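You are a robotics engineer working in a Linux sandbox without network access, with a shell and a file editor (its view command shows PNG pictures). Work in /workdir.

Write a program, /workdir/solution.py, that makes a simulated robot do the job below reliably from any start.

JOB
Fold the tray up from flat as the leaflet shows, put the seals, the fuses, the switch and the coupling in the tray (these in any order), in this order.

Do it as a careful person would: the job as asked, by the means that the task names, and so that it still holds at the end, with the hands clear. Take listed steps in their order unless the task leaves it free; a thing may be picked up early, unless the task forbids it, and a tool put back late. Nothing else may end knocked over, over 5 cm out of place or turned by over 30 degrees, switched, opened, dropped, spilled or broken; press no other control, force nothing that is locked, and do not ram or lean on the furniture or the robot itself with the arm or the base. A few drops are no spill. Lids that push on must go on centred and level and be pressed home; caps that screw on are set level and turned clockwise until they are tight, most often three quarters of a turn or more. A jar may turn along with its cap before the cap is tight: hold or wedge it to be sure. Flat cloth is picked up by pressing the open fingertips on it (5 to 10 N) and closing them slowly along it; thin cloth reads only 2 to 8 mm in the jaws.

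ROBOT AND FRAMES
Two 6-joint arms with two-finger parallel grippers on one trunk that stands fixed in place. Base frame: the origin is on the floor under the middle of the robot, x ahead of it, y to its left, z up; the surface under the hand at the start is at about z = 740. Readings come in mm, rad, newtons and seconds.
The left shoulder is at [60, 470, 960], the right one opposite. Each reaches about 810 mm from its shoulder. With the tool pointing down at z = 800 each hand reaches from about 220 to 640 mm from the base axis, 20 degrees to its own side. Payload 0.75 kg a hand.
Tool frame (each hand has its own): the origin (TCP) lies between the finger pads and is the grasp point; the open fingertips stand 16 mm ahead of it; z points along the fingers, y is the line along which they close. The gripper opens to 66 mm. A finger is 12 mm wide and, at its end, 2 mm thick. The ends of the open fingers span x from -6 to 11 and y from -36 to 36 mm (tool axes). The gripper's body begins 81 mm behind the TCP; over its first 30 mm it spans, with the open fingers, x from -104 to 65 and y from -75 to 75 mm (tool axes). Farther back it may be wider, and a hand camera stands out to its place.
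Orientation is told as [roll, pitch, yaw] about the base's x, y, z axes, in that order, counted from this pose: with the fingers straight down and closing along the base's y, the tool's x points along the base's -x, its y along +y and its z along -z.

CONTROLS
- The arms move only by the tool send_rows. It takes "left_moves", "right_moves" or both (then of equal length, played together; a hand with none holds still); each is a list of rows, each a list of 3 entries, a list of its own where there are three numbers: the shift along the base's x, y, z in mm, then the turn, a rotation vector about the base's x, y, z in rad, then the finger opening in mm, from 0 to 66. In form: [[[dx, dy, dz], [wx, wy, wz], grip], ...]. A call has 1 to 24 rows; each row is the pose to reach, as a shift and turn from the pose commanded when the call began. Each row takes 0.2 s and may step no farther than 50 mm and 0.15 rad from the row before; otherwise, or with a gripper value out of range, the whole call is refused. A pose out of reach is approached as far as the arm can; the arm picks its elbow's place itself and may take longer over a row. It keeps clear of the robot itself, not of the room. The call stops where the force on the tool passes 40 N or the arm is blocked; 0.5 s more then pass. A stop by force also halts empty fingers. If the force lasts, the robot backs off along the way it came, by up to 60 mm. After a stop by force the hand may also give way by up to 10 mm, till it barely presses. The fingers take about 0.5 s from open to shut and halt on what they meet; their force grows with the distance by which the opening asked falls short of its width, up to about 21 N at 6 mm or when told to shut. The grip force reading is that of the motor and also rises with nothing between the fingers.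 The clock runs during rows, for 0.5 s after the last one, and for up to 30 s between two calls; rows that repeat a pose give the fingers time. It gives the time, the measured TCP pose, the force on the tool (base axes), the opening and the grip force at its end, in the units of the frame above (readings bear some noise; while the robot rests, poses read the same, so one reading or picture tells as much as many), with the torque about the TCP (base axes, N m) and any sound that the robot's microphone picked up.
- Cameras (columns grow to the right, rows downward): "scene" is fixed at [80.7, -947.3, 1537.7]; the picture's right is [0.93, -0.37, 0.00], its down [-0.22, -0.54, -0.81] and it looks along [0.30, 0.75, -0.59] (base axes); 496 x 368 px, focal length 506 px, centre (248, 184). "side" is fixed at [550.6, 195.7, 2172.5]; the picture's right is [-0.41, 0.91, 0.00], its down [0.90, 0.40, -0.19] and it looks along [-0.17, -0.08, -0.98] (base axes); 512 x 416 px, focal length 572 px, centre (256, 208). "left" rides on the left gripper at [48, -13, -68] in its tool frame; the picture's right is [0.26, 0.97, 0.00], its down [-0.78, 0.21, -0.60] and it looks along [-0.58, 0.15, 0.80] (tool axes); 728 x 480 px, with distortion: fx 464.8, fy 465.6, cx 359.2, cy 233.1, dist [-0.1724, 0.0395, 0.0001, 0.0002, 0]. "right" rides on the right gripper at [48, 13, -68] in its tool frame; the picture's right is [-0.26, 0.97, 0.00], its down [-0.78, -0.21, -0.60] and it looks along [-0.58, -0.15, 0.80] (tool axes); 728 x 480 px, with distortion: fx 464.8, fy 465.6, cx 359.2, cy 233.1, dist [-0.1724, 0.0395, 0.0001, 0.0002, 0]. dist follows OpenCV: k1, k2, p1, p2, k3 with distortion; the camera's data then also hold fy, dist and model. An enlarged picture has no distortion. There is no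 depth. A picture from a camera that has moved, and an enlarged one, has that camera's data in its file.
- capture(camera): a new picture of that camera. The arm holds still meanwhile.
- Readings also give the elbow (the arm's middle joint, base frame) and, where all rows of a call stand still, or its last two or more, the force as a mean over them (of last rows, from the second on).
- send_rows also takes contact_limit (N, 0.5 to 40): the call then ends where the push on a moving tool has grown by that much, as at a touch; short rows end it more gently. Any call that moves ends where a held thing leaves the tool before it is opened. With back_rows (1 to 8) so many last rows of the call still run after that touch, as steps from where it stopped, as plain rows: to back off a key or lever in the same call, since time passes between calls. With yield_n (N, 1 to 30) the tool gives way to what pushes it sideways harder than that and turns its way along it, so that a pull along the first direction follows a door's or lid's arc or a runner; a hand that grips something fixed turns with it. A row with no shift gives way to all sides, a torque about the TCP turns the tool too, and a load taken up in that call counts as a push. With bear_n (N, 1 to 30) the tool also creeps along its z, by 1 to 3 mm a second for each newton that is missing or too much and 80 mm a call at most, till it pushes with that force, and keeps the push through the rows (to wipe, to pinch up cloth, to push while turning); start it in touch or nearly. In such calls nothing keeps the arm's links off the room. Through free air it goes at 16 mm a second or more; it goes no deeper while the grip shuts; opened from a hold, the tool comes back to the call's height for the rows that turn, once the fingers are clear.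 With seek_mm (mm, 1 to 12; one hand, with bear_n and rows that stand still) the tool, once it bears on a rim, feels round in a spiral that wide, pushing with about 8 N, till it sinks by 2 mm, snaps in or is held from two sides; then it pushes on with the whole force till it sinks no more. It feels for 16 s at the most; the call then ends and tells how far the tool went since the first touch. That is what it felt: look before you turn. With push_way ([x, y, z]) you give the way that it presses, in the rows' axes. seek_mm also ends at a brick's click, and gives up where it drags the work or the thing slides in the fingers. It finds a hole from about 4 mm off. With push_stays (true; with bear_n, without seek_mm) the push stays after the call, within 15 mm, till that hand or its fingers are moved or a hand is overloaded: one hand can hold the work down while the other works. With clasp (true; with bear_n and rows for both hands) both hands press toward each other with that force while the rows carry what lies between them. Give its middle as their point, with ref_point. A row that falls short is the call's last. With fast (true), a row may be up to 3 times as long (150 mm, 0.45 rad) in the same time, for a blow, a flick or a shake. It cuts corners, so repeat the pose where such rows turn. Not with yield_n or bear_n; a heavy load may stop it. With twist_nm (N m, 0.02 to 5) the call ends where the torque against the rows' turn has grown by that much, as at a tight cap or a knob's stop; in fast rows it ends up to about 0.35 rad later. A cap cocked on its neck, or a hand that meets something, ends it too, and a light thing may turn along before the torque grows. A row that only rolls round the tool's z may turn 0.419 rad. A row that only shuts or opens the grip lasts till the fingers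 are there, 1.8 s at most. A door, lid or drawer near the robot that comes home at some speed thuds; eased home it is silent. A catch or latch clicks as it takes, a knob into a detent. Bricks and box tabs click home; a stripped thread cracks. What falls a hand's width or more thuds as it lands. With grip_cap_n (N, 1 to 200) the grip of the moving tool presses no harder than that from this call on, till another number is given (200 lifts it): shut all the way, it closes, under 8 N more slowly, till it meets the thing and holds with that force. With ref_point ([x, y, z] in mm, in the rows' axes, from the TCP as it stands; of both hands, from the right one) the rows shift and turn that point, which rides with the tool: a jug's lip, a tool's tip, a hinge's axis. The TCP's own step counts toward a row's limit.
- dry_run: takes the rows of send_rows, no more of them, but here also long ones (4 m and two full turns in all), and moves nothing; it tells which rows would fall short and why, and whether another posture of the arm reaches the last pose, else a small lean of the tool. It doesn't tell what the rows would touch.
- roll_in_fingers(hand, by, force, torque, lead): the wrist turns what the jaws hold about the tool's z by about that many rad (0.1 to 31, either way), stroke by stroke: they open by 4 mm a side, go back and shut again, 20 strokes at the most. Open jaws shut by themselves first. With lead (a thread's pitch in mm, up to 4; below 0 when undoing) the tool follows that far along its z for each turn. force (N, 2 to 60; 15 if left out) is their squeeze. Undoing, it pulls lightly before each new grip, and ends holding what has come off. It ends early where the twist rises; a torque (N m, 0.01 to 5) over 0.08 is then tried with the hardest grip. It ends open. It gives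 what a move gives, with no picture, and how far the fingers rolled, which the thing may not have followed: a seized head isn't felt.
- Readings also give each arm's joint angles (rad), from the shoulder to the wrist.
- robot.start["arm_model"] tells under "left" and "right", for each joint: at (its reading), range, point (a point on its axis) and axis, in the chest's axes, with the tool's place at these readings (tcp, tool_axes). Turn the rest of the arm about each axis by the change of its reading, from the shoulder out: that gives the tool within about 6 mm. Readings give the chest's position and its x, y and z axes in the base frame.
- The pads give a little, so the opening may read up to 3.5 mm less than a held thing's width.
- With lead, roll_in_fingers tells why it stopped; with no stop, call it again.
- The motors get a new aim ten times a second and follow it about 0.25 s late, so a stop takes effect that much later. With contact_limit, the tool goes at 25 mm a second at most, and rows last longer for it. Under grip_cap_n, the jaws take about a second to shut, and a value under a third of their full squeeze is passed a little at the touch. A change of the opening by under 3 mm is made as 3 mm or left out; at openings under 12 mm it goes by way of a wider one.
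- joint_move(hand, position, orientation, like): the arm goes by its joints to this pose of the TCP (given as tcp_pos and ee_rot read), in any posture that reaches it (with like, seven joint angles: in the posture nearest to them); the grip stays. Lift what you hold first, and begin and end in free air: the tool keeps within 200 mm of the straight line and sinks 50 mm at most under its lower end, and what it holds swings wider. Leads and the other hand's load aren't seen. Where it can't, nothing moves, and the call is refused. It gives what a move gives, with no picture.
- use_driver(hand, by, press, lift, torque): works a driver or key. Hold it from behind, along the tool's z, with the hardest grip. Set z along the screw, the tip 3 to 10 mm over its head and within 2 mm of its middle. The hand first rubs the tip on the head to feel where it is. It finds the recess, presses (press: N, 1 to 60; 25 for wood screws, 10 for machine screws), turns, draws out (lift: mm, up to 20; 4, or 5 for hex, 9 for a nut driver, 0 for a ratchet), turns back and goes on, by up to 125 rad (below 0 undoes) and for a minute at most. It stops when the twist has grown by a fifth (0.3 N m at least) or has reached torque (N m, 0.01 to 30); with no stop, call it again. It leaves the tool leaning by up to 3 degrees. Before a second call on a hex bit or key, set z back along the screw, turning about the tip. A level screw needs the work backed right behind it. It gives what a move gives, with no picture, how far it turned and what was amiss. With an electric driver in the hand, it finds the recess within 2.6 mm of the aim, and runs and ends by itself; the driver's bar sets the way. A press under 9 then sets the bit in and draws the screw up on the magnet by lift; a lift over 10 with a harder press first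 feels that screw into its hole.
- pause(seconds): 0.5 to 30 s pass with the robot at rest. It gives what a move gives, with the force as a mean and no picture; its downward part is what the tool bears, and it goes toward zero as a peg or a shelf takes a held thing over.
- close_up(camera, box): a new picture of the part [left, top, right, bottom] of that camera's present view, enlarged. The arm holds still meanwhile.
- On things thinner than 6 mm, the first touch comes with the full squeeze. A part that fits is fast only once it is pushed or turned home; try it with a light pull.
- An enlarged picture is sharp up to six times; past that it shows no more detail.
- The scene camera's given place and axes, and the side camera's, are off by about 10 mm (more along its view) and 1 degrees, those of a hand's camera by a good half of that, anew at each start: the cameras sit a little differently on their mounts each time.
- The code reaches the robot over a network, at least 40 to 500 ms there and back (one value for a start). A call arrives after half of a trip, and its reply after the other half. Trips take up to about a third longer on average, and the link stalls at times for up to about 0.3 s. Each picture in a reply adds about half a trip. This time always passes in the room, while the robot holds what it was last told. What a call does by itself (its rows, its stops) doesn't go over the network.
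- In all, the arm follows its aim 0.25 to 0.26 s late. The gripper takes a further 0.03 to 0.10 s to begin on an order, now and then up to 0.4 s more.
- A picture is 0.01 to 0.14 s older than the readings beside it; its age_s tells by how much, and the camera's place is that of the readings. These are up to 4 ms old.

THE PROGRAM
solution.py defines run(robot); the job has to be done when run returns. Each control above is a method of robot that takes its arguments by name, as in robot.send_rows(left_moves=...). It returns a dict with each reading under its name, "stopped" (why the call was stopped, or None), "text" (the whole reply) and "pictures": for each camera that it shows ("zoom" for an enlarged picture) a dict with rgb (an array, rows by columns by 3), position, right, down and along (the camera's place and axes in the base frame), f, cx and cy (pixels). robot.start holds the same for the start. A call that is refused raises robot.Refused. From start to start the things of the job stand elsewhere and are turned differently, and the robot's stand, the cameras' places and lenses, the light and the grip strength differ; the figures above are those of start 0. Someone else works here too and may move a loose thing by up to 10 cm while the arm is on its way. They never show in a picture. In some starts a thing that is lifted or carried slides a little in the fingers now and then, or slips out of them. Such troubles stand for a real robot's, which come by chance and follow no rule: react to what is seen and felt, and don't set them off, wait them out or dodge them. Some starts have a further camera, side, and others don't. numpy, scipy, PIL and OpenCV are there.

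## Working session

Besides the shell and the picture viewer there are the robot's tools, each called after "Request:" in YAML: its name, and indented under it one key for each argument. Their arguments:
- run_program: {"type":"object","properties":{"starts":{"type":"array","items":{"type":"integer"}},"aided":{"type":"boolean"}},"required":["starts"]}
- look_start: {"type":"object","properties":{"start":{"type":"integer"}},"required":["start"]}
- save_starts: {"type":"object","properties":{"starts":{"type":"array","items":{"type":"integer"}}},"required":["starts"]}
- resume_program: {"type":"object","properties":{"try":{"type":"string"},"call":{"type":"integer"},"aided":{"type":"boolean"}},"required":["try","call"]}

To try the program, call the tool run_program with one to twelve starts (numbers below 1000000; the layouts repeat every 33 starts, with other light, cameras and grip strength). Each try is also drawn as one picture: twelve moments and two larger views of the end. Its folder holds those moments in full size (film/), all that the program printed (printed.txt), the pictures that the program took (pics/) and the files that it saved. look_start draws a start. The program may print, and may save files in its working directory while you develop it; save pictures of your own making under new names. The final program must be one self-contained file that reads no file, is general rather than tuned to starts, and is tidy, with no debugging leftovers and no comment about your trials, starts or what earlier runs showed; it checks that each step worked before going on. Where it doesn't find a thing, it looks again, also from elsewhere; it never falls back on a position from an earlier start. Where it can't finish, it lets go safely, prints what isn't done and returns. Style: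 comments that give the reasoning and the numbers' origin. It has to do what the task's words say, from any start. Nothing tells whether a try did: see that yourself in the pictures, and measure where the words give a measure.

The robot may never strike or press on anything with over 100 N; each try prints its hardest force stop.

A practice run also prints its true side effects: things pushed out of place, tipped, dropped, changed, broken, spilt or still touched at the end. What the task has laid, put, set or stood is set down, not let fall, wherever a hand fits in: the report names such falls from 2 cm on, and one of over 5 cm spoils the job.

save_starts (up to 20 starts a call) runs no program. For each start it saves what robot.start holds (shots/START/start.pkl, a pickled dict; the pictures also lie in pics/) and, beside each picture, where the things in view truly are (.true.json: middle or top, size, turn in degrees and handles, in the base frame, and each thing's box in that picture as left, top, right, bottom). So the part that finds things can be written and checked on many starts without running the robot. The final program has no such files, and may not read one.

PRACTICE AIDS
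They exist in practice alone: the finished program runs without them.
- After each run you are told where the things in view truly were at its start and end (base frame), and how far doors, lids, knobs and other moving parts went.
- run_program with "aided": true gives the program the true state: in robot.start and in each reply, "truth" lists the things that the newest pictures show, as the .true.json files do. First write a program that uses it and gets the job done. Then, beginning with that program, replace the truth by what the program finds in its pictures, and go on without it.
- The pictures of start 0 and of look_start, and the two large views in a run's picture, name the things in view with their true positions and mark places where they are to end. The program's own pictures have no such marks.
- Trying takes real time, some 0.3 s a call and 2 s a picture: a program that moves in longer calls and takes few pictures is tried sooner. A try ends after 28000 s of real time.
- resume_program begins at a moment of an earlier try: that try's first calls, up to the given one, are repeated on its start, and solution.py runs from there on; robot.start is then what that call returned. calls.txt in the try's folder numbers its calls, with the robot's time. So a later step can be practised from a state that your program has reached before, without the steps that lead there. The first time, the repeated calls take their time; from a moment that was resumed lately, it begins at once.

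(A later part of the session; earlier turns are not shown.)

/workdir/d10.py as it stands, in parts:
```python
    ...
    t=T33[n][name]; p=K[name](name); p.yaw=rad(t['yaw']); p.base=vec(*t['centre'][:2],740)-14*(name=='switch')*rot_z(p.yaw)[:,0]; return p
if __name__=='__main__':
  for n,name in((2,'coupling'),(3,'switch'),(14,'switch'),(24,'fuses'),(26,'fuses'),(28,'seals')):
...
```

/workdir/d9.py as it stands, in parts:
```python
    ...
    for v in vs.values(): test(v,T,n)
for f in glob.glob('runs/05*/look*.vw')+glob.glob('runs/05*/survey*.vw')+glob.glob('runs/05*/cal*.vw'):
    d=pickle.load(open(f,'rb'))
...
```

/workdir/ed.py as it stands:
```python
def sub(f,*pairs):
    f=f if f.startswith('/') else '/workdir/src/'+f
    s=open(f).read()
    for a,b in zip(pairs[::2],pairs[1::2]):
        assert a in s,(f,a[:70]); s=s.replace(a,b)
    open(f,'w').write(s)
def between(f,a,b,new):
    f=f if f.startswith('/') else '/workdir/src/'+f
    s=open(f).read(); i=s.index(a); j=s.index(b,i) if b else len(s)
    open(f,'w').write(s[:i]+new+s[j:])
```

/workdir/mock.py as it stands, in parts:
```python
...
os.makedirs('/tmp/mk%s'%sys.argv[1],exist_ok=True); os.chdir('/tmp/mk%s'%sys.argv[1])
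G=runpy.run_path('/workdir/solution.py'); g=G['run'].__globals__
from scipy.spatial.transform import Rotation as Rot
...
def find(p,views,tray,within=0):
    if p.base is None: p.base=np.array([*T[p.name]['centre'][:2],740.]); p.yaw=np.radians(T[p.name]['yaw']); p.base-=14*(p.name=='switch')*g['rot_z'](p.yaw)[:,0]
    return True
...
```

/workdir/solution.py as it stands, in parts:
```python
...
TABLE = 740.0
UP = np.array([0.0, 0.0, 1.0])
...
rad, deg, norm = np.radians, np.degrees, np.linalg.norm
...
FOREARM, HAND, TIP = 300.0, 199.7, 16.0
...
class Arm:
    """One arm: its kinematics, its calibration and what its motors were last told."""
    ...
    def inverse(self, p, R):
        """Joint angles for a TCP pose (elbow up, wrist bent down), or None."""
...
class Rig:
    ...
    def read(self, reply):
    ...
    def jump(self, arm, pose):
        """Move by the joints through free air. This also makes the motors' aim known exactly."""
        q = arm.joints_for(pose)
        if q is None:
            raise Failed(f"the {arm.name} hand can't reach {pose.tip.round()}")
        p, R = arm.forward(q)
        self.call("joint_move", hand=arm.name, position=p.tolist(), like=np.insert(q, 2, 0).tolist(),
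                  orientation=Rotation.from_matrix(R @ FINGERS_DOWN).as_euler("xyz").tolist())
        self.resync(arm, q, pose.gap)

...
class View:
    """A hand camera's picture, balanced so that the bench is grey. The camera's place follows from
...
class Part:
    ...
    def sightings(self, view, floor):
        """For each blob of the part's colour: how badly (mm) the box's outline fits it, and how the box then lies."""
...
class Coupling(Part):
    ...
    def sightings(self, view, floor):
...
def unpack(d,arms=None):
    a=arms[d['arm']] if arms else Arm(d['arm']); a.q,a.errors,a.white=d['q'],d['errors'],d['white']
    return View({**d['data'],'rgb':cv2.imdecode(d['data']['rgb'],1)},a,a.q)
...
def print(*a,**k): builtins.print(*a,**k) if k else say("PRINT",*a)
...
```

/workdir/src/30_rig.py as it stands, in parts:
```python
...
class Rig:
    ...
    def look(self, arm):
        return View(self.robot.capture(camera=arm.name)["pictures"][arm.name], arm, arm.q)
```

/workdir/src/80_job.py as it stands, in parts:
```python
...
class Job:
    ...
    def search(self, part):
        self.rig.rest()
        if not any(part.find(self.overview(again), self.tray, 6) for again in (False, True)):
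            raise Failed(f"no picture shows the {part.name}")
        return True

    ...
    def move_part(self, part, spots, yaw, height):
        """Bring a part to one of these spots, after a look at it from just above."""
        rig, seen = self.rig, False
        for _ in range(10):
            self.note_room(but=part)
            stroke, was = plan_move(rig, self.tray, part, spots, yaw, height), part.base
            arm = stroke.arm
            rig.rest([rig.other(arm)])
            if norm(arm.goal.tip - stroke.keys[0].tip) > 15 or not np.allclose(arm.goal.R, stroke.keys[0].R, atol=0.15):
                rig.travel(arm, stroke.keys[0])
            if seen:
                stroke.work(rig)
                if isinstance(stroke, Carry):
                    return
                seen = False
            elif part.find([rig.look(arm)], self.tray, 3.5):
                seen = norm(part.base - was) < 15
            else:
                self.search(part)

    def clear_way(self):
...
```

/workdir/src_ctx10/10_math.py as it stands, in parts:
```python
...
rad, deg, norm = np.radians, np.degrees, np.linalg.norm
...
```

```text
truly, at the start (base frame, mm): tray middle [477.0, 62.0, 741.0], turned -84.0 degrees; seals middle [382.0, 340.0, 751.0], turned 1.0 degrees; tray inside top [481.0, 63.0, 743.0], turned -84.0 degrees; fuses middle [617.0, -148.0, 750.0], turned -155.0 degrees; switch middle [642.0, 274.0, 752.0], turned -83.0 degrees; coupling middle [470.0, -267.0, 755.0], turned -61.0 degrees; tray right front ear middle [400.0, -82.0, 741.0], turned to 0.0 degrees (shut 90.0, open 0.0); tray right outer wall middle [492.0, -72.0, 741.0], turned to 0.0 degrees (shut 90.0, open 0.0); tray right wall top middle [495.0, -102.0, 741.0], turned to 0.0 degrees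 (shut 90.0, open 0.0); tray front wall middle [384.0, 52.0, 741.0], turned to 0.0 degrees (shut 90.0, open 0.0); tray right inner wall middle [498.0, -131.0, 741.0], turned to 0.0 degrees (shut 90.0, open 0.0); tray left front ear middle [370.0, 186.0, 741.0], turned to 0.0 degrees (shut 90.0, open 0.0); tray left wall top middle [458.0, 226.0, 741.0], turned to 0.0 degrees (shut 90.0, open 0.0); tray left outer wall middle [462.0, 196.0, 741.0], turned to 0.0 degrees (shut 90.0, open 0.0); tray left inner wall middle [455.0, 255.0, 741.0], turned to 0.0 degrees (shut 90.0, open 0.0); tray right back ear middle [583.0, -61.0, 741.0], turned to 0.0 degrees (shut 90.0, open 0.0)
truly, at the end (base frame, mm): tray middle [410.0, 2.0, 741.0], turned -88.0 degrees; seals middle [411.0, 47.0, 754.0], turned 2.0 degrees; tray inside top [414.0, 2.0, 743.0], turned -88.0 degrees; fuses middle [432.0, -51.0, 753.0], turned -178.0 degrees; switch middle [419.0, -3.0, 755.0], turned 3.0 degrees; coupling middle [372.0, -54.0, 758.0], turned -58.0 degrees; tray left wall top middle [406.0, 107.0, 795.0], turned to 89.7 degrees (shut 90.0, open 0.0); tray right wall top middle [414.0, -103.0, 794.0], turned to 90.9 degrees (shut 90.0, open 0.0); tray right front ear middle [377.0, -105.0, 767.0], turned to 89.6 degrees (shut 90.0, open 0.0); tray left front ear middle [369.0, 105.0, 767.0], turned to 89.6 degrees (shut 90.0, open 0.0); tray left outer wall middle [406.0, 110.0, 768.0], turned to 89.5 degrees (shut 90.0, open 0.0); tray right outer wall middle [415.0, -107.0, 768.0], turned to 89.5 degrees (shut 90.0, open 0.0); tray left inner wall middle [406.0, 103.0, 768.0], turned to 89.6 degrees (shut 90.0, open 0.0); tray right inner wall middle [414.0, -99.0, 768.0], turned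 to 88.3 degrees (shut 90.0, open 0.0); tray left back ear middle [443.0, 108.0, 767.0], turned to 89.6 degrees (shut 90.0, open 0.0); tray right back ear middle [452.0, -102.0, 767.0], turned to 89.6 degrees (shut 90.0, open 0.0)
truly, parts that move: tray right front ear turns from 90 (shut) to 0 (open) degrees: 0 at the start, -65.8 to 161.6 on the way, 89.6 at the end; tray right outer wall turns from 90 (shut) to 0 (open) degrees: 0 at the start, 0 to 90.5 on the way, 89.5 at the end; tray right wall top turns from 90 (shut) to 0 (open) degrees: 0 at the start, 0 to 90.9 on the way, 90.9 at the end; tray front wall turns from 90 (shut) to 0 (open) degrees: 0 at the start, -0.4 to 157.6 on the way, 89.7 at the end; tray right inner wall turns from 90 (shut) to 0 (open) degrees: 0 at the start, 0 to 109.6 on the way, 88.3 at the end; tray left front ear turns from 90 (shut) to 0 (open) degrees: 0 at the start, -65.8 to 162.8 on the way, 89.6 at the end; tray left wall top turns from 90 (shut) to 0 (open) degrees: 0 at the start, 0 to 90.3 on the way, 89.7 at the end; tray left outer wall turns from 90 (shut) to 0 (open) degrees: 0 at the start, 0 to 90.5 on the way, 89.5 at the end

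start 81: the program ran to its end; ended at 1140 s after 527 calls; force stops 0; side effects: none; picture: runs/079_start81/film.png
truly, at the start (base frame, mm): tray middle [455.0, 96.0, 741.0], turned -99.0 degrees; seals middle [382.0, 374.0, 751.0], turned 115.0 degrees; tray inside top [459.0, 95.0, 743.0], turned -99.0 degrees; fuses middle [449.0, -244.0, 750.0], turned 27.0 degrees; switch middle [633.0, 291.0, 752.0], turned -173.0 degrees; coupling middle [368.0, -325.0, 755.0], turned -143.0 degrees; tray right front ear middle [344.0, -24.0, 742.0], turned to 0.0 degrees (shut 90.0, open 0.0); tray front wall middle [363.0, 110.0, 741.0], turned to 0.0 degrees (shut 90.0, open 0.0); tray left front ear middle [384.0, 242.0, 741.0], turned to 0.0 degrees (shut 90.0, open 0.0); tray right wall top middle [430.0, -67.0, 742.0], turned to 0.0 degrees (shut 90.0, open 0.0); tray right inner wall middle [426.0, -96.0, 742.0], turned to 0.0 degrees (shut 90.0, open 0.0); tray right outer wall middle [435.0, -38.0, 741.0], turned to 0.0 degrees (shut 90.0, open 0.0); tray left outer wall middle [475.0, 229.0, 741.0], turned to 0.0 degrees (shut 90.0, open 0.0); tray left wall top middle [480.0, 259.0, 741.0], turned to 0.0 degrees (shut 90.0, open 0.0); tray left inner wall middle [484.0, 288.0, 741.0], turned to 0.0 degrees (shut 90.0, open 0.0); tray right back ear middle [525.0, -51.0, 741.0], turned to 0.0 degrees (shut 90.0, open 0.0)
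truly, at the end (base frame, mm): tray middle [391.0, 6.0, 741.0], turned -89.0 degrees; seals middle [390.0, 51.0, 754.0], turned -179.0 degrees; tray inside top [395.0, 6.0, 743.0], turned -89.0 degrees; fuses middle [415.0, -48.0, 753.0], turned 1.0 degrees; switch middle [373.0, -2.0, 755.0], turned -178.0 degrees; coupling middle [362.0, -50.0, 758.0], turned -144.0 degrees; tray left wall top middle [389.0, 111.0, 795.0], turned to 88.6 degrees (shut 90.0, open 0.0); tray left front ear middle [352.0, 110.0, 767.0], turned to 89.6 degrees (shut 90.0, open 0.0); tray left outer wall middle [389.0, 114.0, 768.0], turned to 89.5 degrees (shut 90.0, open 0.0); tray right wall top middle [393.0, -100.0, 795.0], turned to 90.0 degrees (shut 90.0, open 0.0); tray left inner wall middle [389.0, 107.0, 769.0], turned to 90.7 degrees (shut 90.0, open 0.0); tray right front ear middle [356.0, -100.0, 767.0], turned to 89.6 degrees (shut 90.0, open 0.0); tray right outer wall middle [393.0, -103.0, 768.0], turned to 89.5 degrees (shut 90.0, open 0.0); tray left back ear middle [426.0, 112.0, 767.0], turned to 89.6 degrees (shut 90.0, open 0.0); tray right inner wall middle [393.0, -96.0, 768.0], turned to 89.2 degrees (shut 90.0, open 0.0); tray right back ear middle [430.0, -99.0, 767.0], turned to 89.6 degrees (shut 90.0, open 0.0)
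truly, parts that move: tray right front ear turns from 90 (shut) to 0 (open) degrees: 0 at the start, -70.5 to 161.6 on the way, 89.6 at the end; tray front wall turns from 90 (shut) to 0 (open) degrees: 0 at the start, -0.7 to 159.1 on the way, 90.3 at the end; tray left front ear turns from 90 (shut) to 0 (open) degrees: 0 at the start, -69.8 to 160.8 on the way, 89.6 at the end; tray right wall top turns from 90 (shut) to 0 (open) degrees: 0 at the start, 0 to 90.5 on the way, 90 at the end; tray right inner wall turns from 90 (shut) to 0 (open) degrees: 0 at the start, 0 to 108.9 on the way, 89.2 at the end; tray right outer wall turns from 90 (shut) to 0 (open) degrees: 0 at the start, 0 to 90.5 on the way, 89.5 at the end; tray left outer wall turns from 90 (shut) to 0 (open) degrees: 0 at the start, 0 to 90.5 on the way, 89.5 at the end; tray left wall top turns from 90 (shut) to 0 (open) degrees: 0 at the start, 0 to 89.5 on the way, 88.6 at the end

start 82: the program ran to its end; ended at 1253 s after 519 calls; force stops 0; side effects: none; picture: runs/079_start82/film.png
truly, at the start (base frame, mm): tray middle [460.0, -21.0, 741.0], turned -85.0 degrees; seals middle [441.0, 347.0, 751.0], turned 130.0 degrees; tray inside top [464.0, -20.0, 743.0], turned -85.0 degrees; fuses middle [619.0, -258.0, 750.0], turned -157.0 degrees; switch middle [628.0, 357.0, 752.0], turned 179.0 degrees; coupling middle [367.0, -262.0, 755.0], turned -30.0 degrees; tray right front ear middle [380.0, -162.0, 741.0], turned to 0.0 degrees (shut 90.0, open 0.0); tray front wall middle [367.0, -29.0, 741.0], turned to 0.0 degrees (shut 90.0, open 0.0); tray left front ear middle [357.0, 106.0, 741.0], turned to 0.0 degrees (shut 90.0, open 0.0); tray right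 outer wall middle [471.0, -155.0, 741.0], turned to 0.0 degrees (shut 90.0, open 0.0); tray right wall top middle [474.0, -185.0, 741.0], turned to 0.0 degrees (shut 90.0, open 0.0); tray left wall top middle [446.0, 143.0, 741.0], turned to 0.0 degrees (shut 90.0, open 0.0); tray left inner wall middle [444.0, 173.0, 741.0], turned to 0.0 degrees (shut 90.0, open 0.0); tray left outer wall middle [448.0, 114.0, 741.0], turned to 0.0 degrees (shut 90.0, open 0.0); tray right inner wall middle [476.0, -214.0, 741.0], turned to 0.0 degrees (shut 90.0, open 0.0); tray right back ear middle [562.0, -147.0, 741.0], turned to 0.0 degrees (shut 90.0, open 0.0)
truly, at the end (base frame, mm): tray middle [408.0, 8.0, 741.0], turned -92.0 degrees; seals middle [412.0, 54.0, 754.0], turned 178.0 degrees; tray inside top [412.0, 8.0, 743.0], turned -92.0 degrees; fuses middle [430.0, -48.0, 753.0], turned 177.0 degrees; switch middle [394.0, 0.0, 755.0], turned 179.0 degrees; coupling middle [378.0, -47.0, 758.0], turned -35.0 degrees; tray left wall top middle [412.0, 114.0, 795.0], turned to 88.4 degrees (shut 90.0, open 0.0); tray left front ear middle [375.0, 115.0, 767.0], turned to 89.6 degrees (shut 90.0, open 0.0); tray right wall top middle [403.0, -97.0, 794.0], turned to 91.3 degrees (shut 90.0, open 0.0); tray right front ear middle [366.0, -95.0, 767.0], turned to 89.6 degrees (shut 90.0, open 0.0); tray left outer wall middle [412.0, 117.0, 768.0], turned to 89.5 degrees (shut 90.0, open 0.0); tray right outer wall middle [403.0, -100.0, 768.0], turned to 89.5 degrees (shut 90.0, open 0.0); tray left inner wall middle [412.0, 110.0, 769.0], turned to 90.9 degrees (shut 90.0, open 0.0); tray right inner wall middle [403.0, -93.0, 768.0], turned to 87.9 degrees (shut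 90.0, open 0.0); tray right back ear middle [440.0, -98.0, 767.0], turned to 89.6 degrees (shut 90.0, open 0.0); tray left back ear middle [449.0, 112.0, 767.0], turned to 89.6 degrees (shut 90.0, open 0.0)
truly, parts that move: tray right front ear turns from 90 (shut) to 0 (open) degrees: 0 at the start, -59 to 162.7 on the way, 89.6 at the end; tray front wall turns from 90 (shut) to 0 (open) degrees: 0 at the start, -1 to 155.7 on the way, 89.9 at the end; tray left front ear turns from 90 (shut) to 0 (open) degrees: 0 at the start, -59 to 162.2 on the way, 89.6 at the end; tray right outer wall turns from 90 (shut) to 0 (open) degrees: 0 at the start, 0 to 90.5 on the way, 89.5 at the end; tray right wall top turns from 90 (shut) to 0 (open) degrees: 0 at the start, 0 to 91.3 on the way, 91.3 at the end; tray left wall top turns from 90 (shut) to 0 (open) degrees: 0 at the start, 0 to 89.4 on the way, 88.4 at the end; tray left inner wall turns from 90 (shut) to 0 (open) degrees: 0 at the start, 0 to 109.3 on the way, 90.9 at the end; tray left outer wall turns from 90 (shut) to 0 (open) degrees: 0 at the start, 0 to 90.5 on the way, 89.5 at the end

start 83: the program ran to its end; ended at 1294 s after 545 calls; force stops 0; side effects: none; picture: runs/079_start83/film.png
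truly, at the start (base frame, mm): tray middle [455.0, -51.0, 741.0], turned 81.0 degrees; seals middle [294.0, 99.0, 751.0], turned 45.0 degrees; tray inside top [451.0, -50.0, 743.0], turned 81.0 degrees; fuses middle [256.0, -283.0, 750.0], turned 6.0 degrees; switch middle [393.0, 269.0, 752.0], turned 37.0 degrees; coupling middle [545.0, -306.0, 755.0], turned -80.0 degrees; tray right back ear middle [386.0, 97.0, 741.0], turned to 0.0 degrees (shut 90.0, open 0.0); tray back wall middle [363.0, -36.0, 741.0], turned to 0.0 degrees (shut 90.0, open 0.0); tray right outer wall middle [477.0, 82.0, 741.0], turned to 0.0 degrees (shut 90.0, open 0.0); tray right wall top middle [482.0, 112.0, 741.0], turned to 0.0 degrees (shut 90.0, open 0.0); tray right inner wall middle [486.0, 141.0, 741.0], turned to 0.0 degrees (shut 90.0, open 0.0); tray left back ear middle [343.0, -169.0, 741.0], turned to 0.0 degrees (shut 90.0, open 0.0); tray left inner wall middle [423.0, -243.0, 741.0], turned to 0.0 degrees (shut 90.0, open 0.0); tray left wall top middle [428.0, -214.0, 741.0], turned to 0.0 degrees (shut 90.0, open 0.0); tray left outer wall middle [433.0, -184.0, 741.0], turned to 0.0 degrees (shut 90.0, open 0.0); tray right front ear middle [567.0, 67.0, 741.0], turned to 0.0 degrees (shut 90.0, open 0.0)
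truly, at the end (base frame, mm): tray middle [399.0, -12.0, 741.0], turned 85.0 degrees; seals middle [406.0, 32.0, 754.0], turned -6.0 degrees; tray inside top [395.0, -11.0, 743.0], turned 85.0 degrees; fuses middle [418.0, -70.0, 753.0], turned -5.0 degrees; switch middle [412.0, -21.0, 755.0], turned -5.0 degrees; coupling middle [367.0, -64.0, 758.0], turned -84.0 degrees; tray left wall top middle [389.0, -117.0, 795.0], turned to 90.0 degrees (shut 90.0, open 0.0); tray left back ear middle [353.0, -113.0, 767.0], turned to 89.6 degrees (shut 90.0, open 0.0); tray left outer wall middle [389.0, -120.0, 768.0], turned to 89.5 degrees (shut 90.0, open 0.0); tray left inner wall middle [390.0, -113.0, 768.0], turned to 89.2 degrees (shut 90.0, open 0.0); tray right wall top middle [409.0, 93.0, 795.0], turned to 90.4 degrees (shut 90.0, open 0.0); tray right back ear middle [372.0, 96.0, 767.0], turned to 89.6 degrees (shut 90.0, open 0.0); tray left front ear middle [426.0, -120.0, 767.0], turned to 89.6 degrees (shut 90.0, open 0.0); tray right outer wall middle [409.0, 96.0, 768.0], turned to 89.5 degrees (shut 90.0, open 0.0); tray right inner wall middle [409.0, 89.0, 768.0], turned to 88.8 degrees (shut 90.0, open 0.0); tray right front ear middle [446.0, 89.0, 767.0], turned to 89.6 degrees (shut 90.0, open 0.0)
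truly, parts that move: tray right back ear turns from 90 (shut) to 0 (open) degrees: 0 at the start, -70.6 to 162.6 on the way, 89.6 at the end; tray back wall turns from 90 (shut) to 0 (open) degrees: 0 at the start, -2.3 to 158.9 on the way, 90.4 at the end; tray right outer wall turns from 90 (shut) to 0 (open) degrees: 0 at the start, 0 to 90.5 on the way, 89.5 at the end; tray right wall top turns from 90 (shut) to 0 (open) degrees: 0 at the start, 0 to 90.4 on the way, 90.4 at the end; tray right inner wall turns from 90 (shut) to 0 (open) degrees: 0 at the start, 0 to 109.3 on the way, 88.8 at the end; tray left back ear turns from 90 (shut) to 0 (open) degrees: 0 at the start, -69.5 to 161.7 on the way, 89.6 at the end; tray left inner wall turns from 90 (shut) to 0 (open) degrees: 0 at the start, 0 to 108.7 on the way, 89.2 at the end; tray left wall top turns from 90 (shut) to 0 (open) degrees: 0 at the start, 0 to 90.4 on the way, 90 at the end

start 84: the program ran to its end; ended at 1396 s after 712 calls; force stops 0; side effects: none; picture: runs/079_start84/film.png
truly, at the start (base frame, mm): tray middle [378.0, -71.0, 741.0], turned -86.0 degrees; seals middle [313.0, 350.0, 751.0], turned 98.0 degrees; tray inside top [382.0, -71.0, 743.0], turned -86.0 degrees; fuses middle [353.0, -377.0, 750.0], turned -107.0 degrees; switch middle [432.0, 202.0, 752.0], turned -154.0 degrees; coupling middle [537.0, -371.0, 755.0], turned -161.0 degrees; tray right inner wall middle [391.0, -265.0, 741.0], turned to 0.0 degrees (shut 90.0, open 0.0); tray right wall top middle [389.0, -235.0, 741.0], turned to 0.0 degrees (shut 90.0, open 0.0); tray right outer wall middle [387.0, -206.0, 741.0], turned to 0.0 degrees (shut 90.0, open 0.0);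 tray right front ear middle [295.0, -212.0, 741.0], turned to 0.0 degrees (shut 90.0, open 0.0); tray right back ear middle [479.0, -199.0, 741.0], turned to 0.0 degrees (shut 90.0, open 0.0); tray left front ear middle [277.0, 57.0, 741.0], turned to 0.0 degrees (shut 90.0, open 0.0); tray left outer wall middle [368.0, 64.0, 741.0], turned to 0.0 degrees (shut 90.0, open 0.0); tray left wall top middle [366.0, 93.0, 741.0], turned to 0.0 degrees (shut 90.0, open 0.0); tray left inner wall middle [364.0, 123.0, 741.0], turned to 0.0 degrees (shut 90.0, open 0.0); tray front wall middle [285.0, -78.0, 741.0], turned to 0.0 degrees (shut 90.0, open 0.0)
truly, at the end (base frame, mm): tray middle [390.0, -9.0, 741.0], turned -93.0 degrees; seals middle [393.0, 38.0, 754.0], turned 177.0 degrees; tray inside top [394.0, -9.0, 743.0], turned -93.0 degrees; fuses middle [410.0, -64.0, 753.0], turned 177.0 degrees; switch middle [374.0, -14.0, 755.0], turned 176.0 degrees; coupling middle [360.0, -62.0, 758.0], turned -163.0 degrees; tray right wall top middle [384.0, -114.0, 795.0], turned to 89.8 degrees (shut 90.0, open 0.0); tray right front ear middle [347.0, -112.0, 767.0], turned to 89.6 degrees (shut 90.0, open 0.0); tray right outer wall middle [384.0, -117.0, 768.0], turned to 89.5 degrees (shut 90.0, open 0.0); tray left wall top middle [395.0, 96.0, 795.0], turned to 90.5 degrees (shut 90.0, open 0.0); tray left front ear middle [358.0, 98.0, 767.0], turned to 89.6 degrees (shut 90.0, open 0.0); tray right inner wall middle [384.0, -110.0, 768.0], turned to 89.4 degrees (shut 90.0, open 0.0); tray left outer wall middle [395.0, 100.0, 768.0], turned to 89.5 degrees (shut 90.0, open 0.0); tray right back ear middle [421.0, -116.0, 767.0], turned to 89.6 degrees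 (shut 90.0, open 0.0); tray left inner wall middle [395.0, 93.0, 768.0], turned to 88.8 degrees (shut 90.0, open 0.0); tray left back ear middle [432.0, 94.0, 767.0], turned to 89.6 degrees (shut 90.0, open 0.0)
truly, parts that move: tray right inner wall turns from 90 (shut) to 0 (open) degrees: 0 at the start, 0 to 108.9 on the way, 89.4 at the end; tray right wall top turns from 90 (shut) to 0 (open) degrees: 0 at the start, 0 to 90.7 on the way, 89.8 at the end; tray right outer wall turns from 90 (shut) to 0 (open) degrees: 0 at the start, 0 to 90.5 on the way, 89.5 at the end; tray right front ear turns from 90 (shut) to 0 (open) degrees: 0 at the start, -68.9 to 161.8 on the way, 89.6 at the end; tray right back ear turns from 90 (shut) to 0 (open) degrees: 0 at the start, -76.5 to 160.8 on the way, 89.6 at the end; tray left front ear turns from 90 (shut) to 0 (open) degrees: 0 at the start, -68.9 to 162.4 on the way, 89.6 at the end; tray left outer wall turns from 90 (shut) to 0 (open) degrees: 0 at the start, 0 to 90.5 on the way, 89.5 at the end; tray left wall top turns from 90 (shut) to 0 (open) degrees: 0 at the start, 0 to 90.5 on the way, 90.5 at the end

start 85: the program ran to its end; ended at 1759 s after 745 calls; force stops 0; side effects: none; picture: runs/079_start85/film.png
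truly, at the start (base frame, mm): tray middle [339.0, -47.0, 741.0], turned -72.0 degrees; seals middle [510.0, 229.0, 751.0], turned -112.0 degrees; tray inside top [342.0, -46.0, 743.0], turned -72.0 degrees; fuses middle [541.0, -133.0, 750.0], turned 171.0 degrees; switch middle [316.0, 307.0, 752.0], turned -103.0 degrees; coupling middle [323.0, -337.0, 755.0], turned 151.0 degrees; tray left wall top middle [287.0, 109.0, 741.0], turned to 0.0 degrees (shut 90.0, open 0.0); tray left outer wall middle [296.0, 81.0, 741.0], turned to 0.0 degrees (shut 90.0, open 0.0); tray left inner wall middle [277.0, 137.0, 741.0], turned to 0.0 degrees (shut 90.0, open 0.0); tray left back ear middle [383.0, 109.0, 741.0], turned to 0.0 degrees (shut 90.0, open 0.0); tray left front ear middle [209.0, 51.0, 741.0], turned to 0.0 degrees (shut 90.0, open 0.0); tray right outer wall middle [381.0, -175.0, 741.0], turned to 0.0 degrees (shut 90.0, open 0.0); tray right front ear middle [294.0, -204.0, 741.0], turned to 0.0 degrees (shut 90.0, open 0.0); tray front wall middle [250.0, -77.0, 741.0], turned to 0.0 degrees (shut 90.0, open 0.0); tray right wall top middle [391.0, -204.0, 741.0], turned to 0.0 degrees (shut 90.0, open 0.0); tray back wall middle [427.0, -18.0, 741.0], turned to 0.0 degrees (shut 90.0, open 0.0)
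truly, at the end (base frame, mm): tray middle [387.0, -6.0, 741.0], turned -92.0 degrees; seals middle [395.0, 39.0, 754.0], turned 178.0 degrees; tray inside top [391.0, -6.0, 743.0], turned -92.0 degrees; fuses middle [411.0, -62.0, 753.0], turned 178.0 degrees; switch middle [375.0, -12.0, 755.0], turned 178.0 degrees; coupling middle [355.0, -62.0, 758.0], turned -123.0 degrees; tray right wall top middle [383.0, -111.0, 795.0], turned to 90.4 degrees (shut 90.0, open 0.0); tray right front ear middle [346.0, -109.0, 767.0], turned to 89.6 degrees (shut 90.0, open 0.0); tray left wall top middle [391.0, 99.0, 795.0], turned to 90.4 degrees (shut 90.0, open 0.0); tray right outer wall middle [383.0, -114.0, 768.0], turned to 89.5 degrees (shut 90.0, open 0.0); tray left front ear middle [354.0, 101.0, 767.0], turned to 89.6 degrees (shut 90.0, open 0.0); tray right inner wall middle [383.0, -107.0, 768.0], turned to 88.8 degrees (shut 90.0, open 0.0); tray left outer wall middle [391.0, 103.0, 768.0], turned to 89.5 degrees (shut 90.0, open 0.0); tray right back ear middle [420.0, -112.0, 767.0], turned to 89.6 degrees (shut 90.0, open 0.0); tray left inner wall middle [391.0, 95.0, 768.0], turned to 88.8 degrees (shut 90.0, open 0.0); tray front wall middle [320.0, -3.0, 768.0], turned to 89.6 degrees (shut 90.0, open 0.0)
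truly, parts that move: tray left wall top turns from 90 (shut) to 0 (open) degrees: 0 at the start, 0 to 90.4 on the way, 90.4 at the end; tray left outer wall turns from 90 (shut) to 0 (open) degrees: 0 at the start, 0 to 90.5 on the way, 89.5 at the end; tray left inner wall turns from 90 (shut) to 0 (open) degrees: 0 at the start, 0 to 109.1 on the way, 88.8 at the end; tray left back ear turns from 90 (shut) to 0 (open) degrees: 0 at the start, -68.1 to 159.8 on the way, 89.6 at the end; tray left front ear turns from 90 (shut) to 0 (open) degrees: 0 at the start, -71.9 to 161.6 on the way, 89.6 at the end; tray right outer wall turns from 90 (shut) to 0 (open) degrees: 0 at the start, 0 to 90.5 on the way, 89.5 at the end; tray right front ear turns from 90 (shut) to 0 (open) degrees: 0 at the start, -69 to 162.7 on the way, 89.6 at the end; tray front wall turns from 90 (shut) to 0 (open) degrees: 0 at the start, -0.4 to 159.3 on the way, 89.6 at the end
```

```bash
cd /workdir; python3 brief.py | sed -E 's/ turn@[0-9]+[lr]\(e..=(8[3-9]|9[0-5])\)/ t/g; s/@[0-9]+([lr])/\1/g; s/ cal10/ c/' | cut -c1-520
```

```text
079_start66  OV c/1.2 front 204.0 place 394 aside@40sw
   no hold at call 66 gap 0.0
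   aside@57fu aside@68fu earl(e++=11) slidel tipl(w-=19) pushr(w-=83) tipr(w+=18) pushl(w+=87) turnl F34 t t t tipEr(o+=14) rolll**(o+=89) pressl tipEl(o-=15) rollr**(o-=88) pressr pack@455sw pack@477se pack@495fu pack@517co
   undone [] calls 537 t 1178 real 1767
079_start67  OV c/2.3 front 186.0 place 396 aside@40co earl(e-+=12) slidel tipl(w+=20) pushl(w+=87) tipl(w-=20) pushl(w-=84) t t t t tipEr(o+=14) rolll**(o+=88) pressl tipEl(o-=16) rollr**(o-=86) pressr pack@440sw pack@459se
   no hold at call 487 gap 0.0
   aside@479fu OV pack@507co
   !! call 529 right hand out of reach, approached as far as the arm can: row 5 (row 5: the arm would meet the robot's body; short by 24.0 mm and 0.0 rad
   aside@526fu
   PRINT While trying to pack the fuses: a move was cut short
   OV pack@552fu
   undone [] calls 576 t 1282 real 1876
079_start75  OV c/0.7 front 201.0 place 388 aside@39se aside@56fu aside@71co earl(e-+=11) slidel tipl(w+=21) pushl(w+=88) tipl(w-=21) pushl(w-=85) t t t t tipEr(o+=13) rolll**(o+=89) pressl tipEl(o-=14) rollr**(o-=90) pressr
   !! STOP call 466 send_rows stopped in row 7 (left hand): the held thing left the tool; the commanded pose is now the measured one
  
   no hold at call 466 gap 4.2
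   aside@456sw
   PRINT While trying to pack the switch: stopped in row 7 (left hand): the held thing left the tool; the commanded pose is now the measured one
   OV pack@489se pack@510fu pack@529co pack@551sw
   undone [] calls 571 t 1327 real 1923
079_start76  OV c/1.8 front 240.0 place 388 aside@40co earr(e--=11) slider tipr(w+=17) pushr(w+=86) tipr(w-=23) pushr F34(w-=83) t t t turnr(e+-=95,e--=91) tipEr(o+=15) rolll**(o+=89) pressl tipEl(o-=14) rollr**(o-=90) pressr pack@432sw
   no hold at call 461 gap 65.8
   aside@454se OV pack@481fu pack@503co pack@525se
   undone [] calls 547 t 1177 real 1763
079_start77  OV c/1.0 front 198.0 place 382 earl(e-+=12) slidel
   no hold at call 94 gap 0.0
   aside@88fu aside@96fu tipl(w+=20) pushl(w+=88) tipl(w-=20) pushl F34(w-=80) t t t t tipEr(o+=15) rolll**(o+=89,w-=87) pressl tipEl(o-=14) rollr**(o-=90) pressr pack@446sw pack@467se pack@490fu pack@509co
   undone [] calls 530 t 1314 real 1980
079_start78  OV c/1.3 front 177.0 place 394 aside@40co earl(e++=12) slidel tipl
   no hold at call 104 gap 52.8
   tipl(w-=18) pushl(w-=86) tipl(w+=21) pushl(w+=87) t t t t tipEr(o+=13) rolll**(o+=89) pressl tipEl(o-=14) rollr**(o-=89) pressr pack@446sw pack@468se pack@487fu pack@509co
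   undone [] calls 529 t 1237 real 1834
079_start79  OV c/0.7 OV front 294.0 place 406 earl(e-+=11) slidel tipl(w+=18) pushl(w+=89) tipl(w-=21) pushl(w-=85) t t t t tipEr(o+=14) rolll(o+=89) pressl** tipEl(o-=15) rollr**(o-=90) pressr pack@438sw pack@459se pack@482fu pack@504co
   undone [] calls 523 t 1266 real 1934
079_start81  OV c/2.2 front 255.0 place 388 aside@39co aside@55fu earl(e-+=11) slidel tipl(w+=18) pushl(w+=86) tipl(w-=20) pushl(w-=84) t t t t tipEr(o+=14) rolll**(o+=89) pressl tipEl(o-=15) rollr**(o-=88) pressr pack@451sw pack@470se pack@490fu pack@509co
   undone [] calls 527 t 1140 real 1754
079_start82  OV c/0.6 front 300.0 place 412 aside@39co earr(e--=13) slider tipr(w+=17) pushr F35(w+=89) tipr(w-=18) pushr F33(w-=84) t t t turnr(e--=96) tipEr(o+=14) rolll**(o+=90) pressl tipEl(o-=14) rollr**(o-=87) pressr pack@437sw pack@460se pack@481fu pack@501co
   undone [] calls 519 t 1253 real 1883
079_start83  OV c/1.8 front 198.0 place 388
   !! STOP call 50 send_rows stopped in row 6 (left hand): the held thing left the tool; the commanded pose is now the measured one
  
   no hold at call 50 gap 0.0
   aside@39sw
   PRINT While trying to make room: stopped in row 6 (left hand): the held thing left the tool; the commanded pose is now the measured one
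   earr(e--=12) aside@73sw aside@89se slider tipr(w+=21) pushr F33(w+=86) tipr(w-=20) pushr(w-=85) t t t t tipEr(o+=14) rolll**(o+=90) pressl tipEl(o-=14) rollr**(o-=87) pressr pack@458sw pack@479se pack@499fu pack@522co
   undone [] calls 545 t 1294 real 1931
079_start84  OV c/0.9 front 201.0 place 389 aside@40sw earr(e--=11) slider tipr
   !! STOP call 122 send_rows stopped in row 23 (right hand): the held thing left the tool; the commanded pose is now the measured one
  
   PRINT While trying to lift a long wall: stopped in row 23 (right hand): the held thing left the tool; the commanded pose is now the measured one
  (w+=11) pushr(w+=88) tipr(w-=19) pushr(w-=83) t t t t tipEr(o+=13) rolll**(o+=89) pressl tipEl(o-=12) rollr**(o-=88) pressr OV OV OV OV OV OV OV OV OV OV aside@442sw OV pack@630se pack@649fu pack@671co pack@692sw
   undone [] calls 712 t 1396 real 2099
079_start85  OV c/1.2 front 207.0 place 394 aside@40fu earr(e--=12) slider F33 tipr F34(w+=20) pushr(w+=89) tipl(w-=19) pushr(w-=86) t t t t tipEr(o+=14) rolll**(o+=89) pressl tipEl(o-=16) rollr**(o-=89) pressr OV OV OV OV OV OV OV OV OV OV aside@443sw OV pack@631se
   no hold at call 662 gap 0.0
   aside@653fu OV pack@682co pack@702sw pack@725fu
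   undone [] calls 745 t 1758 real 2365
```

```bash
cd /workdir && grep -A3 "move switch" runs/079_start84/log.txt | cut -c1-120 | head -20; grep "move switch" runs/079_start85/log.txt; sed -n 440,465p runs/079_start84/calls.txt | tr '\n' ';'; ls runs/079_start84/pics | sed -n 40,75p | tr '\n' ' '
```

```text
40 move switch [440. 210. 740.] -> [510. 405. 740.]
58 lift an ear r 20
    377 -66 5 e--=11 | 0.98 
75 slide the tray within reach r 20
--
442 move switch [510. 405. 740.] -> [509. 404. 740.]
    387 -6 -2  | 0.92 
   overview False
630 move seals [308. 351. 740.] -> [392.  39. 743.]
--
692 move switch [508. 404. 740.] -> [389. -13. 743.]
    388 -6 -2  | 0.59 
undone [] calls 712 t 1396 real 2099
443 move switch [326. 317. 740.] -> [326. 318. 740.]
702 move switch [326. 318. 740.] -> [394. -14. 743.]
440 992.7 s capture;441 992.8 s capture;442 995.8 s send_rows;443 999.8 s send_rows;444 999.9 s capture;445 1001.8 s send_rows;446 1003.8 s send_rows;447 1003.8 s capture;448 1004.0 s capture;449 1006.9 s send_rows;450 1007.0 s capture;451 1007.1 s capture;452 1011.2 s send_rows;453 1011.2 s capture;454 1011.4 s capture;455 1014.5 s send_rows;456 1014.5 s capture;457 1014.7 s capture;458 1018.0 s send_rows;459 1020.2 s send_rows;460 1022.5 s send_rows;461 1022.5 s capture;462 1024.3 s send_rows;463 1026.3 s send_rows;464 1026.3 s capture;465 1026.5 s capture;042_right.png 046_left.json 046_left.png 049_left.json 049_left.png 054_left.json 054_left.png 092_left.json 092_left.png 093_right.json 093_right.png 112_right.json 112_right.png 114_right.json 114_right.png 130_left.json 130_left.png 131_right.json 131_right.png 157_left.json 157_left.png 158_right.json 158_right.png 184_left.json 184_left.png 185_right.json 185_right.png 212_left.json 212_left.png 213_right.json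 213_right.png 238_left.json 238_left.png 239_right.json 239_right.png 271_left.json 
```

```bash
cd /workdir && ls runs/079_start84/pics | grep png | tr '\n' ' ' | cut -c600-1200; echo; ls runs/079_start85/pics | grep png | tr '\n' ' ' | cut -c600-1200; cat mont.py
```

```text
ight.png 395_left.png 396_right.png 420_left.png 421_right.png 433_left.png 434_right.png 461_left.png 462_right.png 482_left.png 483_right.png 494_left.png 495_right.png 498_left.png 501_left.png 502_right.png 504_left.png 505_right.png 507_left.png 508_right.png 510_left.png 511_right.png 515_left.png 518_left.png 519_right.png 521_left.png 522_right.png 524_left.png 525_right.png 527_left.png 528_right.png 533_left.png 536_left.png 537_right.png 539_left.png 540_right.png 542_left.png 543_right.png 545_left.png 546_right.png 550_left.png 553_left.png 554_right.png 556_left.png 557_right.png 

_right.png 369_left.png 370_right.png 397_left.png 398_right.png 418_left.png 419_right.png 431_left.png 432_right.png 462_left.png 463_right.png 482_left.png 483_right.png 495_left.png 496_right.png 500_left.png 503_left.png 504_right.png 506_left.png 507_right.png 509_left.png 510_right.png 512_left.png 513_right.png 517_left.png 520_left.png 521_right.png 523_left.png 524_right.png 526_left.png 527_right.png 530_left.png 531_right.png 535_left.png 538_left.png 539_right.png 541_left.png 542_right.png 544_left.png 545_right.png 547_left.png 548_right.png 552_left.png 555_left.png 556_right.pn
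import sys,cv2,numpy as np,glob
# usage: mont.py cols width file...
c=int(sys.argv[1]);w=int(sys.argv[2]);fs=sys.argv[3:]
ims=[]
for f in fs:
    im=cv2.imread(f); h=int(im.shape[0]*w/im.shape[1]); im=cv2.resize(im,(w,h),interpolation=cv2.INTER_AREA)
    im=(255*(im/255.)**0.75).astype(np.uint8)
    cv2.putText(im,f.split('/')[-1][:-4],(3,14),0,0.5,(0,255,255),1); ims.append(im)
H=max(i.shape[0] for i in ims);r=(len(ims)+c-1)//c
W=np.zeros((H*r,w*c,3),np.uint8)
for k,im in enumerate(ims): W[(k//c)*H:(k//c)*H+im.shape[0],(k%c)*w:(k%c+1)*w]=im
cv2.imwrite('/workdir/my/a.png',W)
```

```bash
cd /workdir && python3 mont.py 2 600 runs/079_start84/pics/498_left.png runs/079_start85/pics/500_left.png runs/079_start84/pics/$(ls runs/079_start84/pics | grep left.png | tail -2 | head -1) runs/079_start85/pics/$(ls runs/079_start85/pics | grep left.png | tail -3 | head -1)
```

```text
(no output)
```

View /workdir/my/a.png

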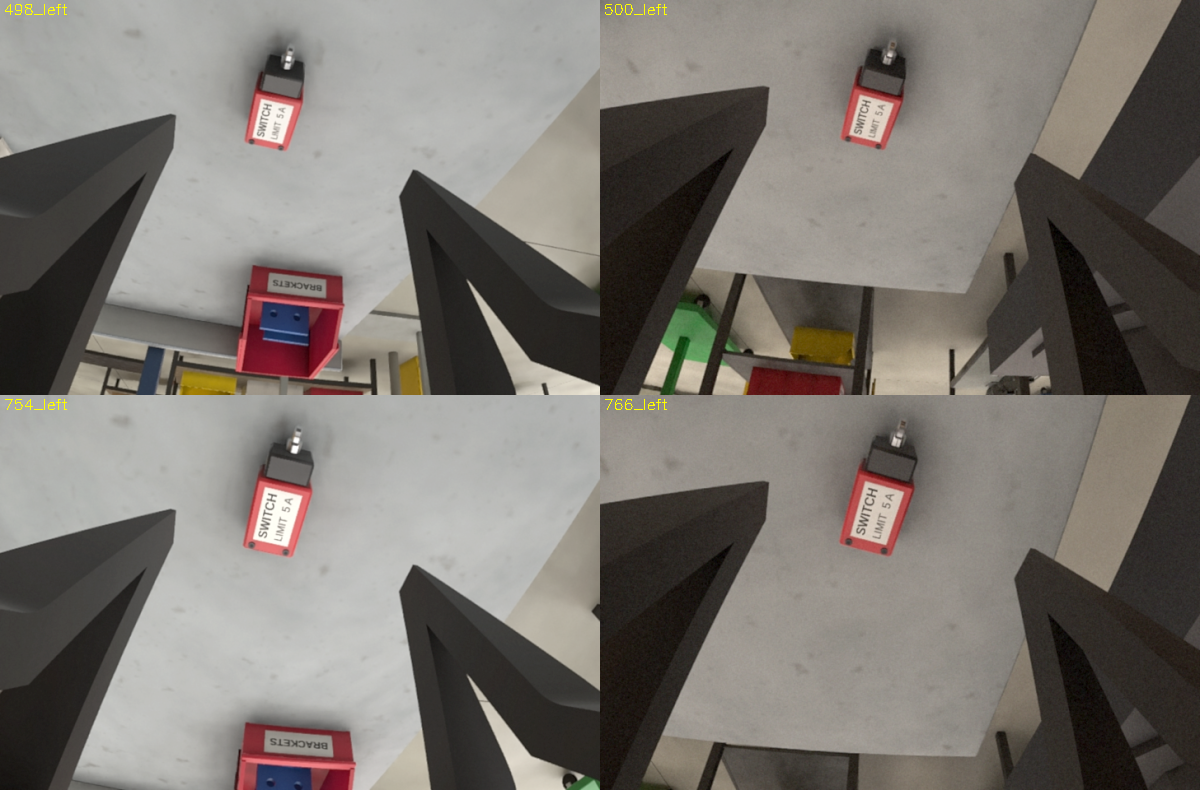

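```bash
cd /workdir && cat > pv.py <<'EOF'
import pickle,sys,glob,re,json
exec(open('/workdir/solution.py').read()); print=builtins.print
def load(png):
    d=png[:png.index('/pics')]; h='left' if 'left' in png else 'right'
    ck=pickle.load(open(sorted(glob.glob(d+'/ck*.pk'))[0],'rb')); arm=Arm(h); arm.errors,arm.white=ck['arms'][h=='right']['errors'],ck['arms'][h=='right']['white']
    ref=[v for v in pickle.load(open(sorted(glob.glob(d+'/cal*.vw'))[0],'rb'))['views'] if v['arm']==h][0]; m=unpack(ref).mount
    j=json.load(open(png[:-3]+'json')); j={k:np.array(v) if isinstance(v,list) else v for k,v in j.items()}
    j['rgb']=cv2.imread(png)[...,::-1]; j.setdefault('f',j.get('fx'))
    R=Rotation.from_matrix(np.column_stack([j[k] for k in('right','down','along')])).as_matrix()@m[1].T
    return View(j,arm,arm.inverse(j['position']-R@(m[0]+TIP*UP),R))
if __name__=='__main__':
    for f in sys.argv[2:]:
        v=load(f); p={'sw':Switch,'se':Seals,'fu':Fuses,'co':Coupling}[sys.argv[1]]('x')
        print(f,[(round(m,1),mid,round(deg(y)%180)) for m,mid,y,b in p.sightings(v,TABLE)])
EOF
python3 pv.py sw runs/079_start84/pics/{498,515,754}_left.png runs/079_start85/pics/{500,517,766}_left.png
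```

```text
runs/079_start84/pics/498_left.png [(np.float64(4.0), array([509.9, 406.3]), 180)]
runs/079_start84/pics/515_left.png [(np.float64(4.4), array([509.2, 406.2]), 180)]
runs/079_start84/pics/754_left.png [(np.float64(3.0), array([508.8, 406.9]), 180)]
runs/079_start85/pics/500_left.png [(np.float64(3.9), array([326.2, 321.1]), 75)]
runs/079_start85/pics/517_left.png [(np.float64(4.0), array([326.6, 321.3]), 75)]
runs/079_start85/pics/766_left.png [(np.float64(2.6), array([325.5, 320.3]), 75)]
```

```bash
cd /workdir && python3 - <<'EOF'
from ed import *
sub('80_job.py','''            elif part.find([rig.look(arm)], self.tray, 3.5):
                seen = norm(part.base - was) < 15
            else:
                self.search(part)
''','''            else:
                if not part.find([rig.look(arm)], self.tray, 6):
                    self.search(part)
                seen = norm(part.base - was) < 15
''')
EOF
tail -16 runs/079_start67/log.txt | cut -c1-220; sed -n 524,545p runs/079_start67/calls.txt | cut -c1-60 | tr '\n' ';'
```

```text
459 move seals [426. 361. 740.] -> [405.  47. 743.]
    403 2 2  | 0.75 
   no hold at call 487 gap 0.0
479 move fuses [ 261. -286.  740.] -> [ 261. -286.  740.]
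    404 1 2  | 0.75 
   overview False
507 move coupling [ 524. -256.  740.] -> [377. -53. 743.]
    404 2 2  | 0.72 
   !! call 529 right hand out of reach, approached as far as the arm can: row 5 (row 5: the arm would meet the robot's body; short by 24.0 mm and 0.0 rad)
526 move fuses [ 240. -372.  740.] -> [ 241. -373.  740.]
PRINT While trying to pack the fuses: a move was cut short
    403 2 2  | 0.72 
   overview False
552 move fuses [ 240. -372.  740.] -> [430. -52. 743.]
    403 1 2  | 0.63 
undone [] calls 576 t 1282 real 1876
524 1185.4 s capture;525 1185.7 s capture;526 1188.8 s send_rows;527 1195.7 s send_rows;528 1195.9 s capture;529 1197.8 s send_rows;530 1200.7 s send_rows;531 1201.6 s joint_move;532 1202.5 s joint_move;533 1207.8 s send_rows;534 1208.9 s send_rows;535 1212.0 s send_rows;536 1212.1 s capture;537 1212.4 s capture;538 1215.6 s send_rows;539 1218.9 s send_rows;540 1219.0 s capture;541 1219.3 s capture;542 1222.1 s send_rows;543 1222.2 s capture;544 1222.5 s capture;545 1226.7 s send_rows;
```

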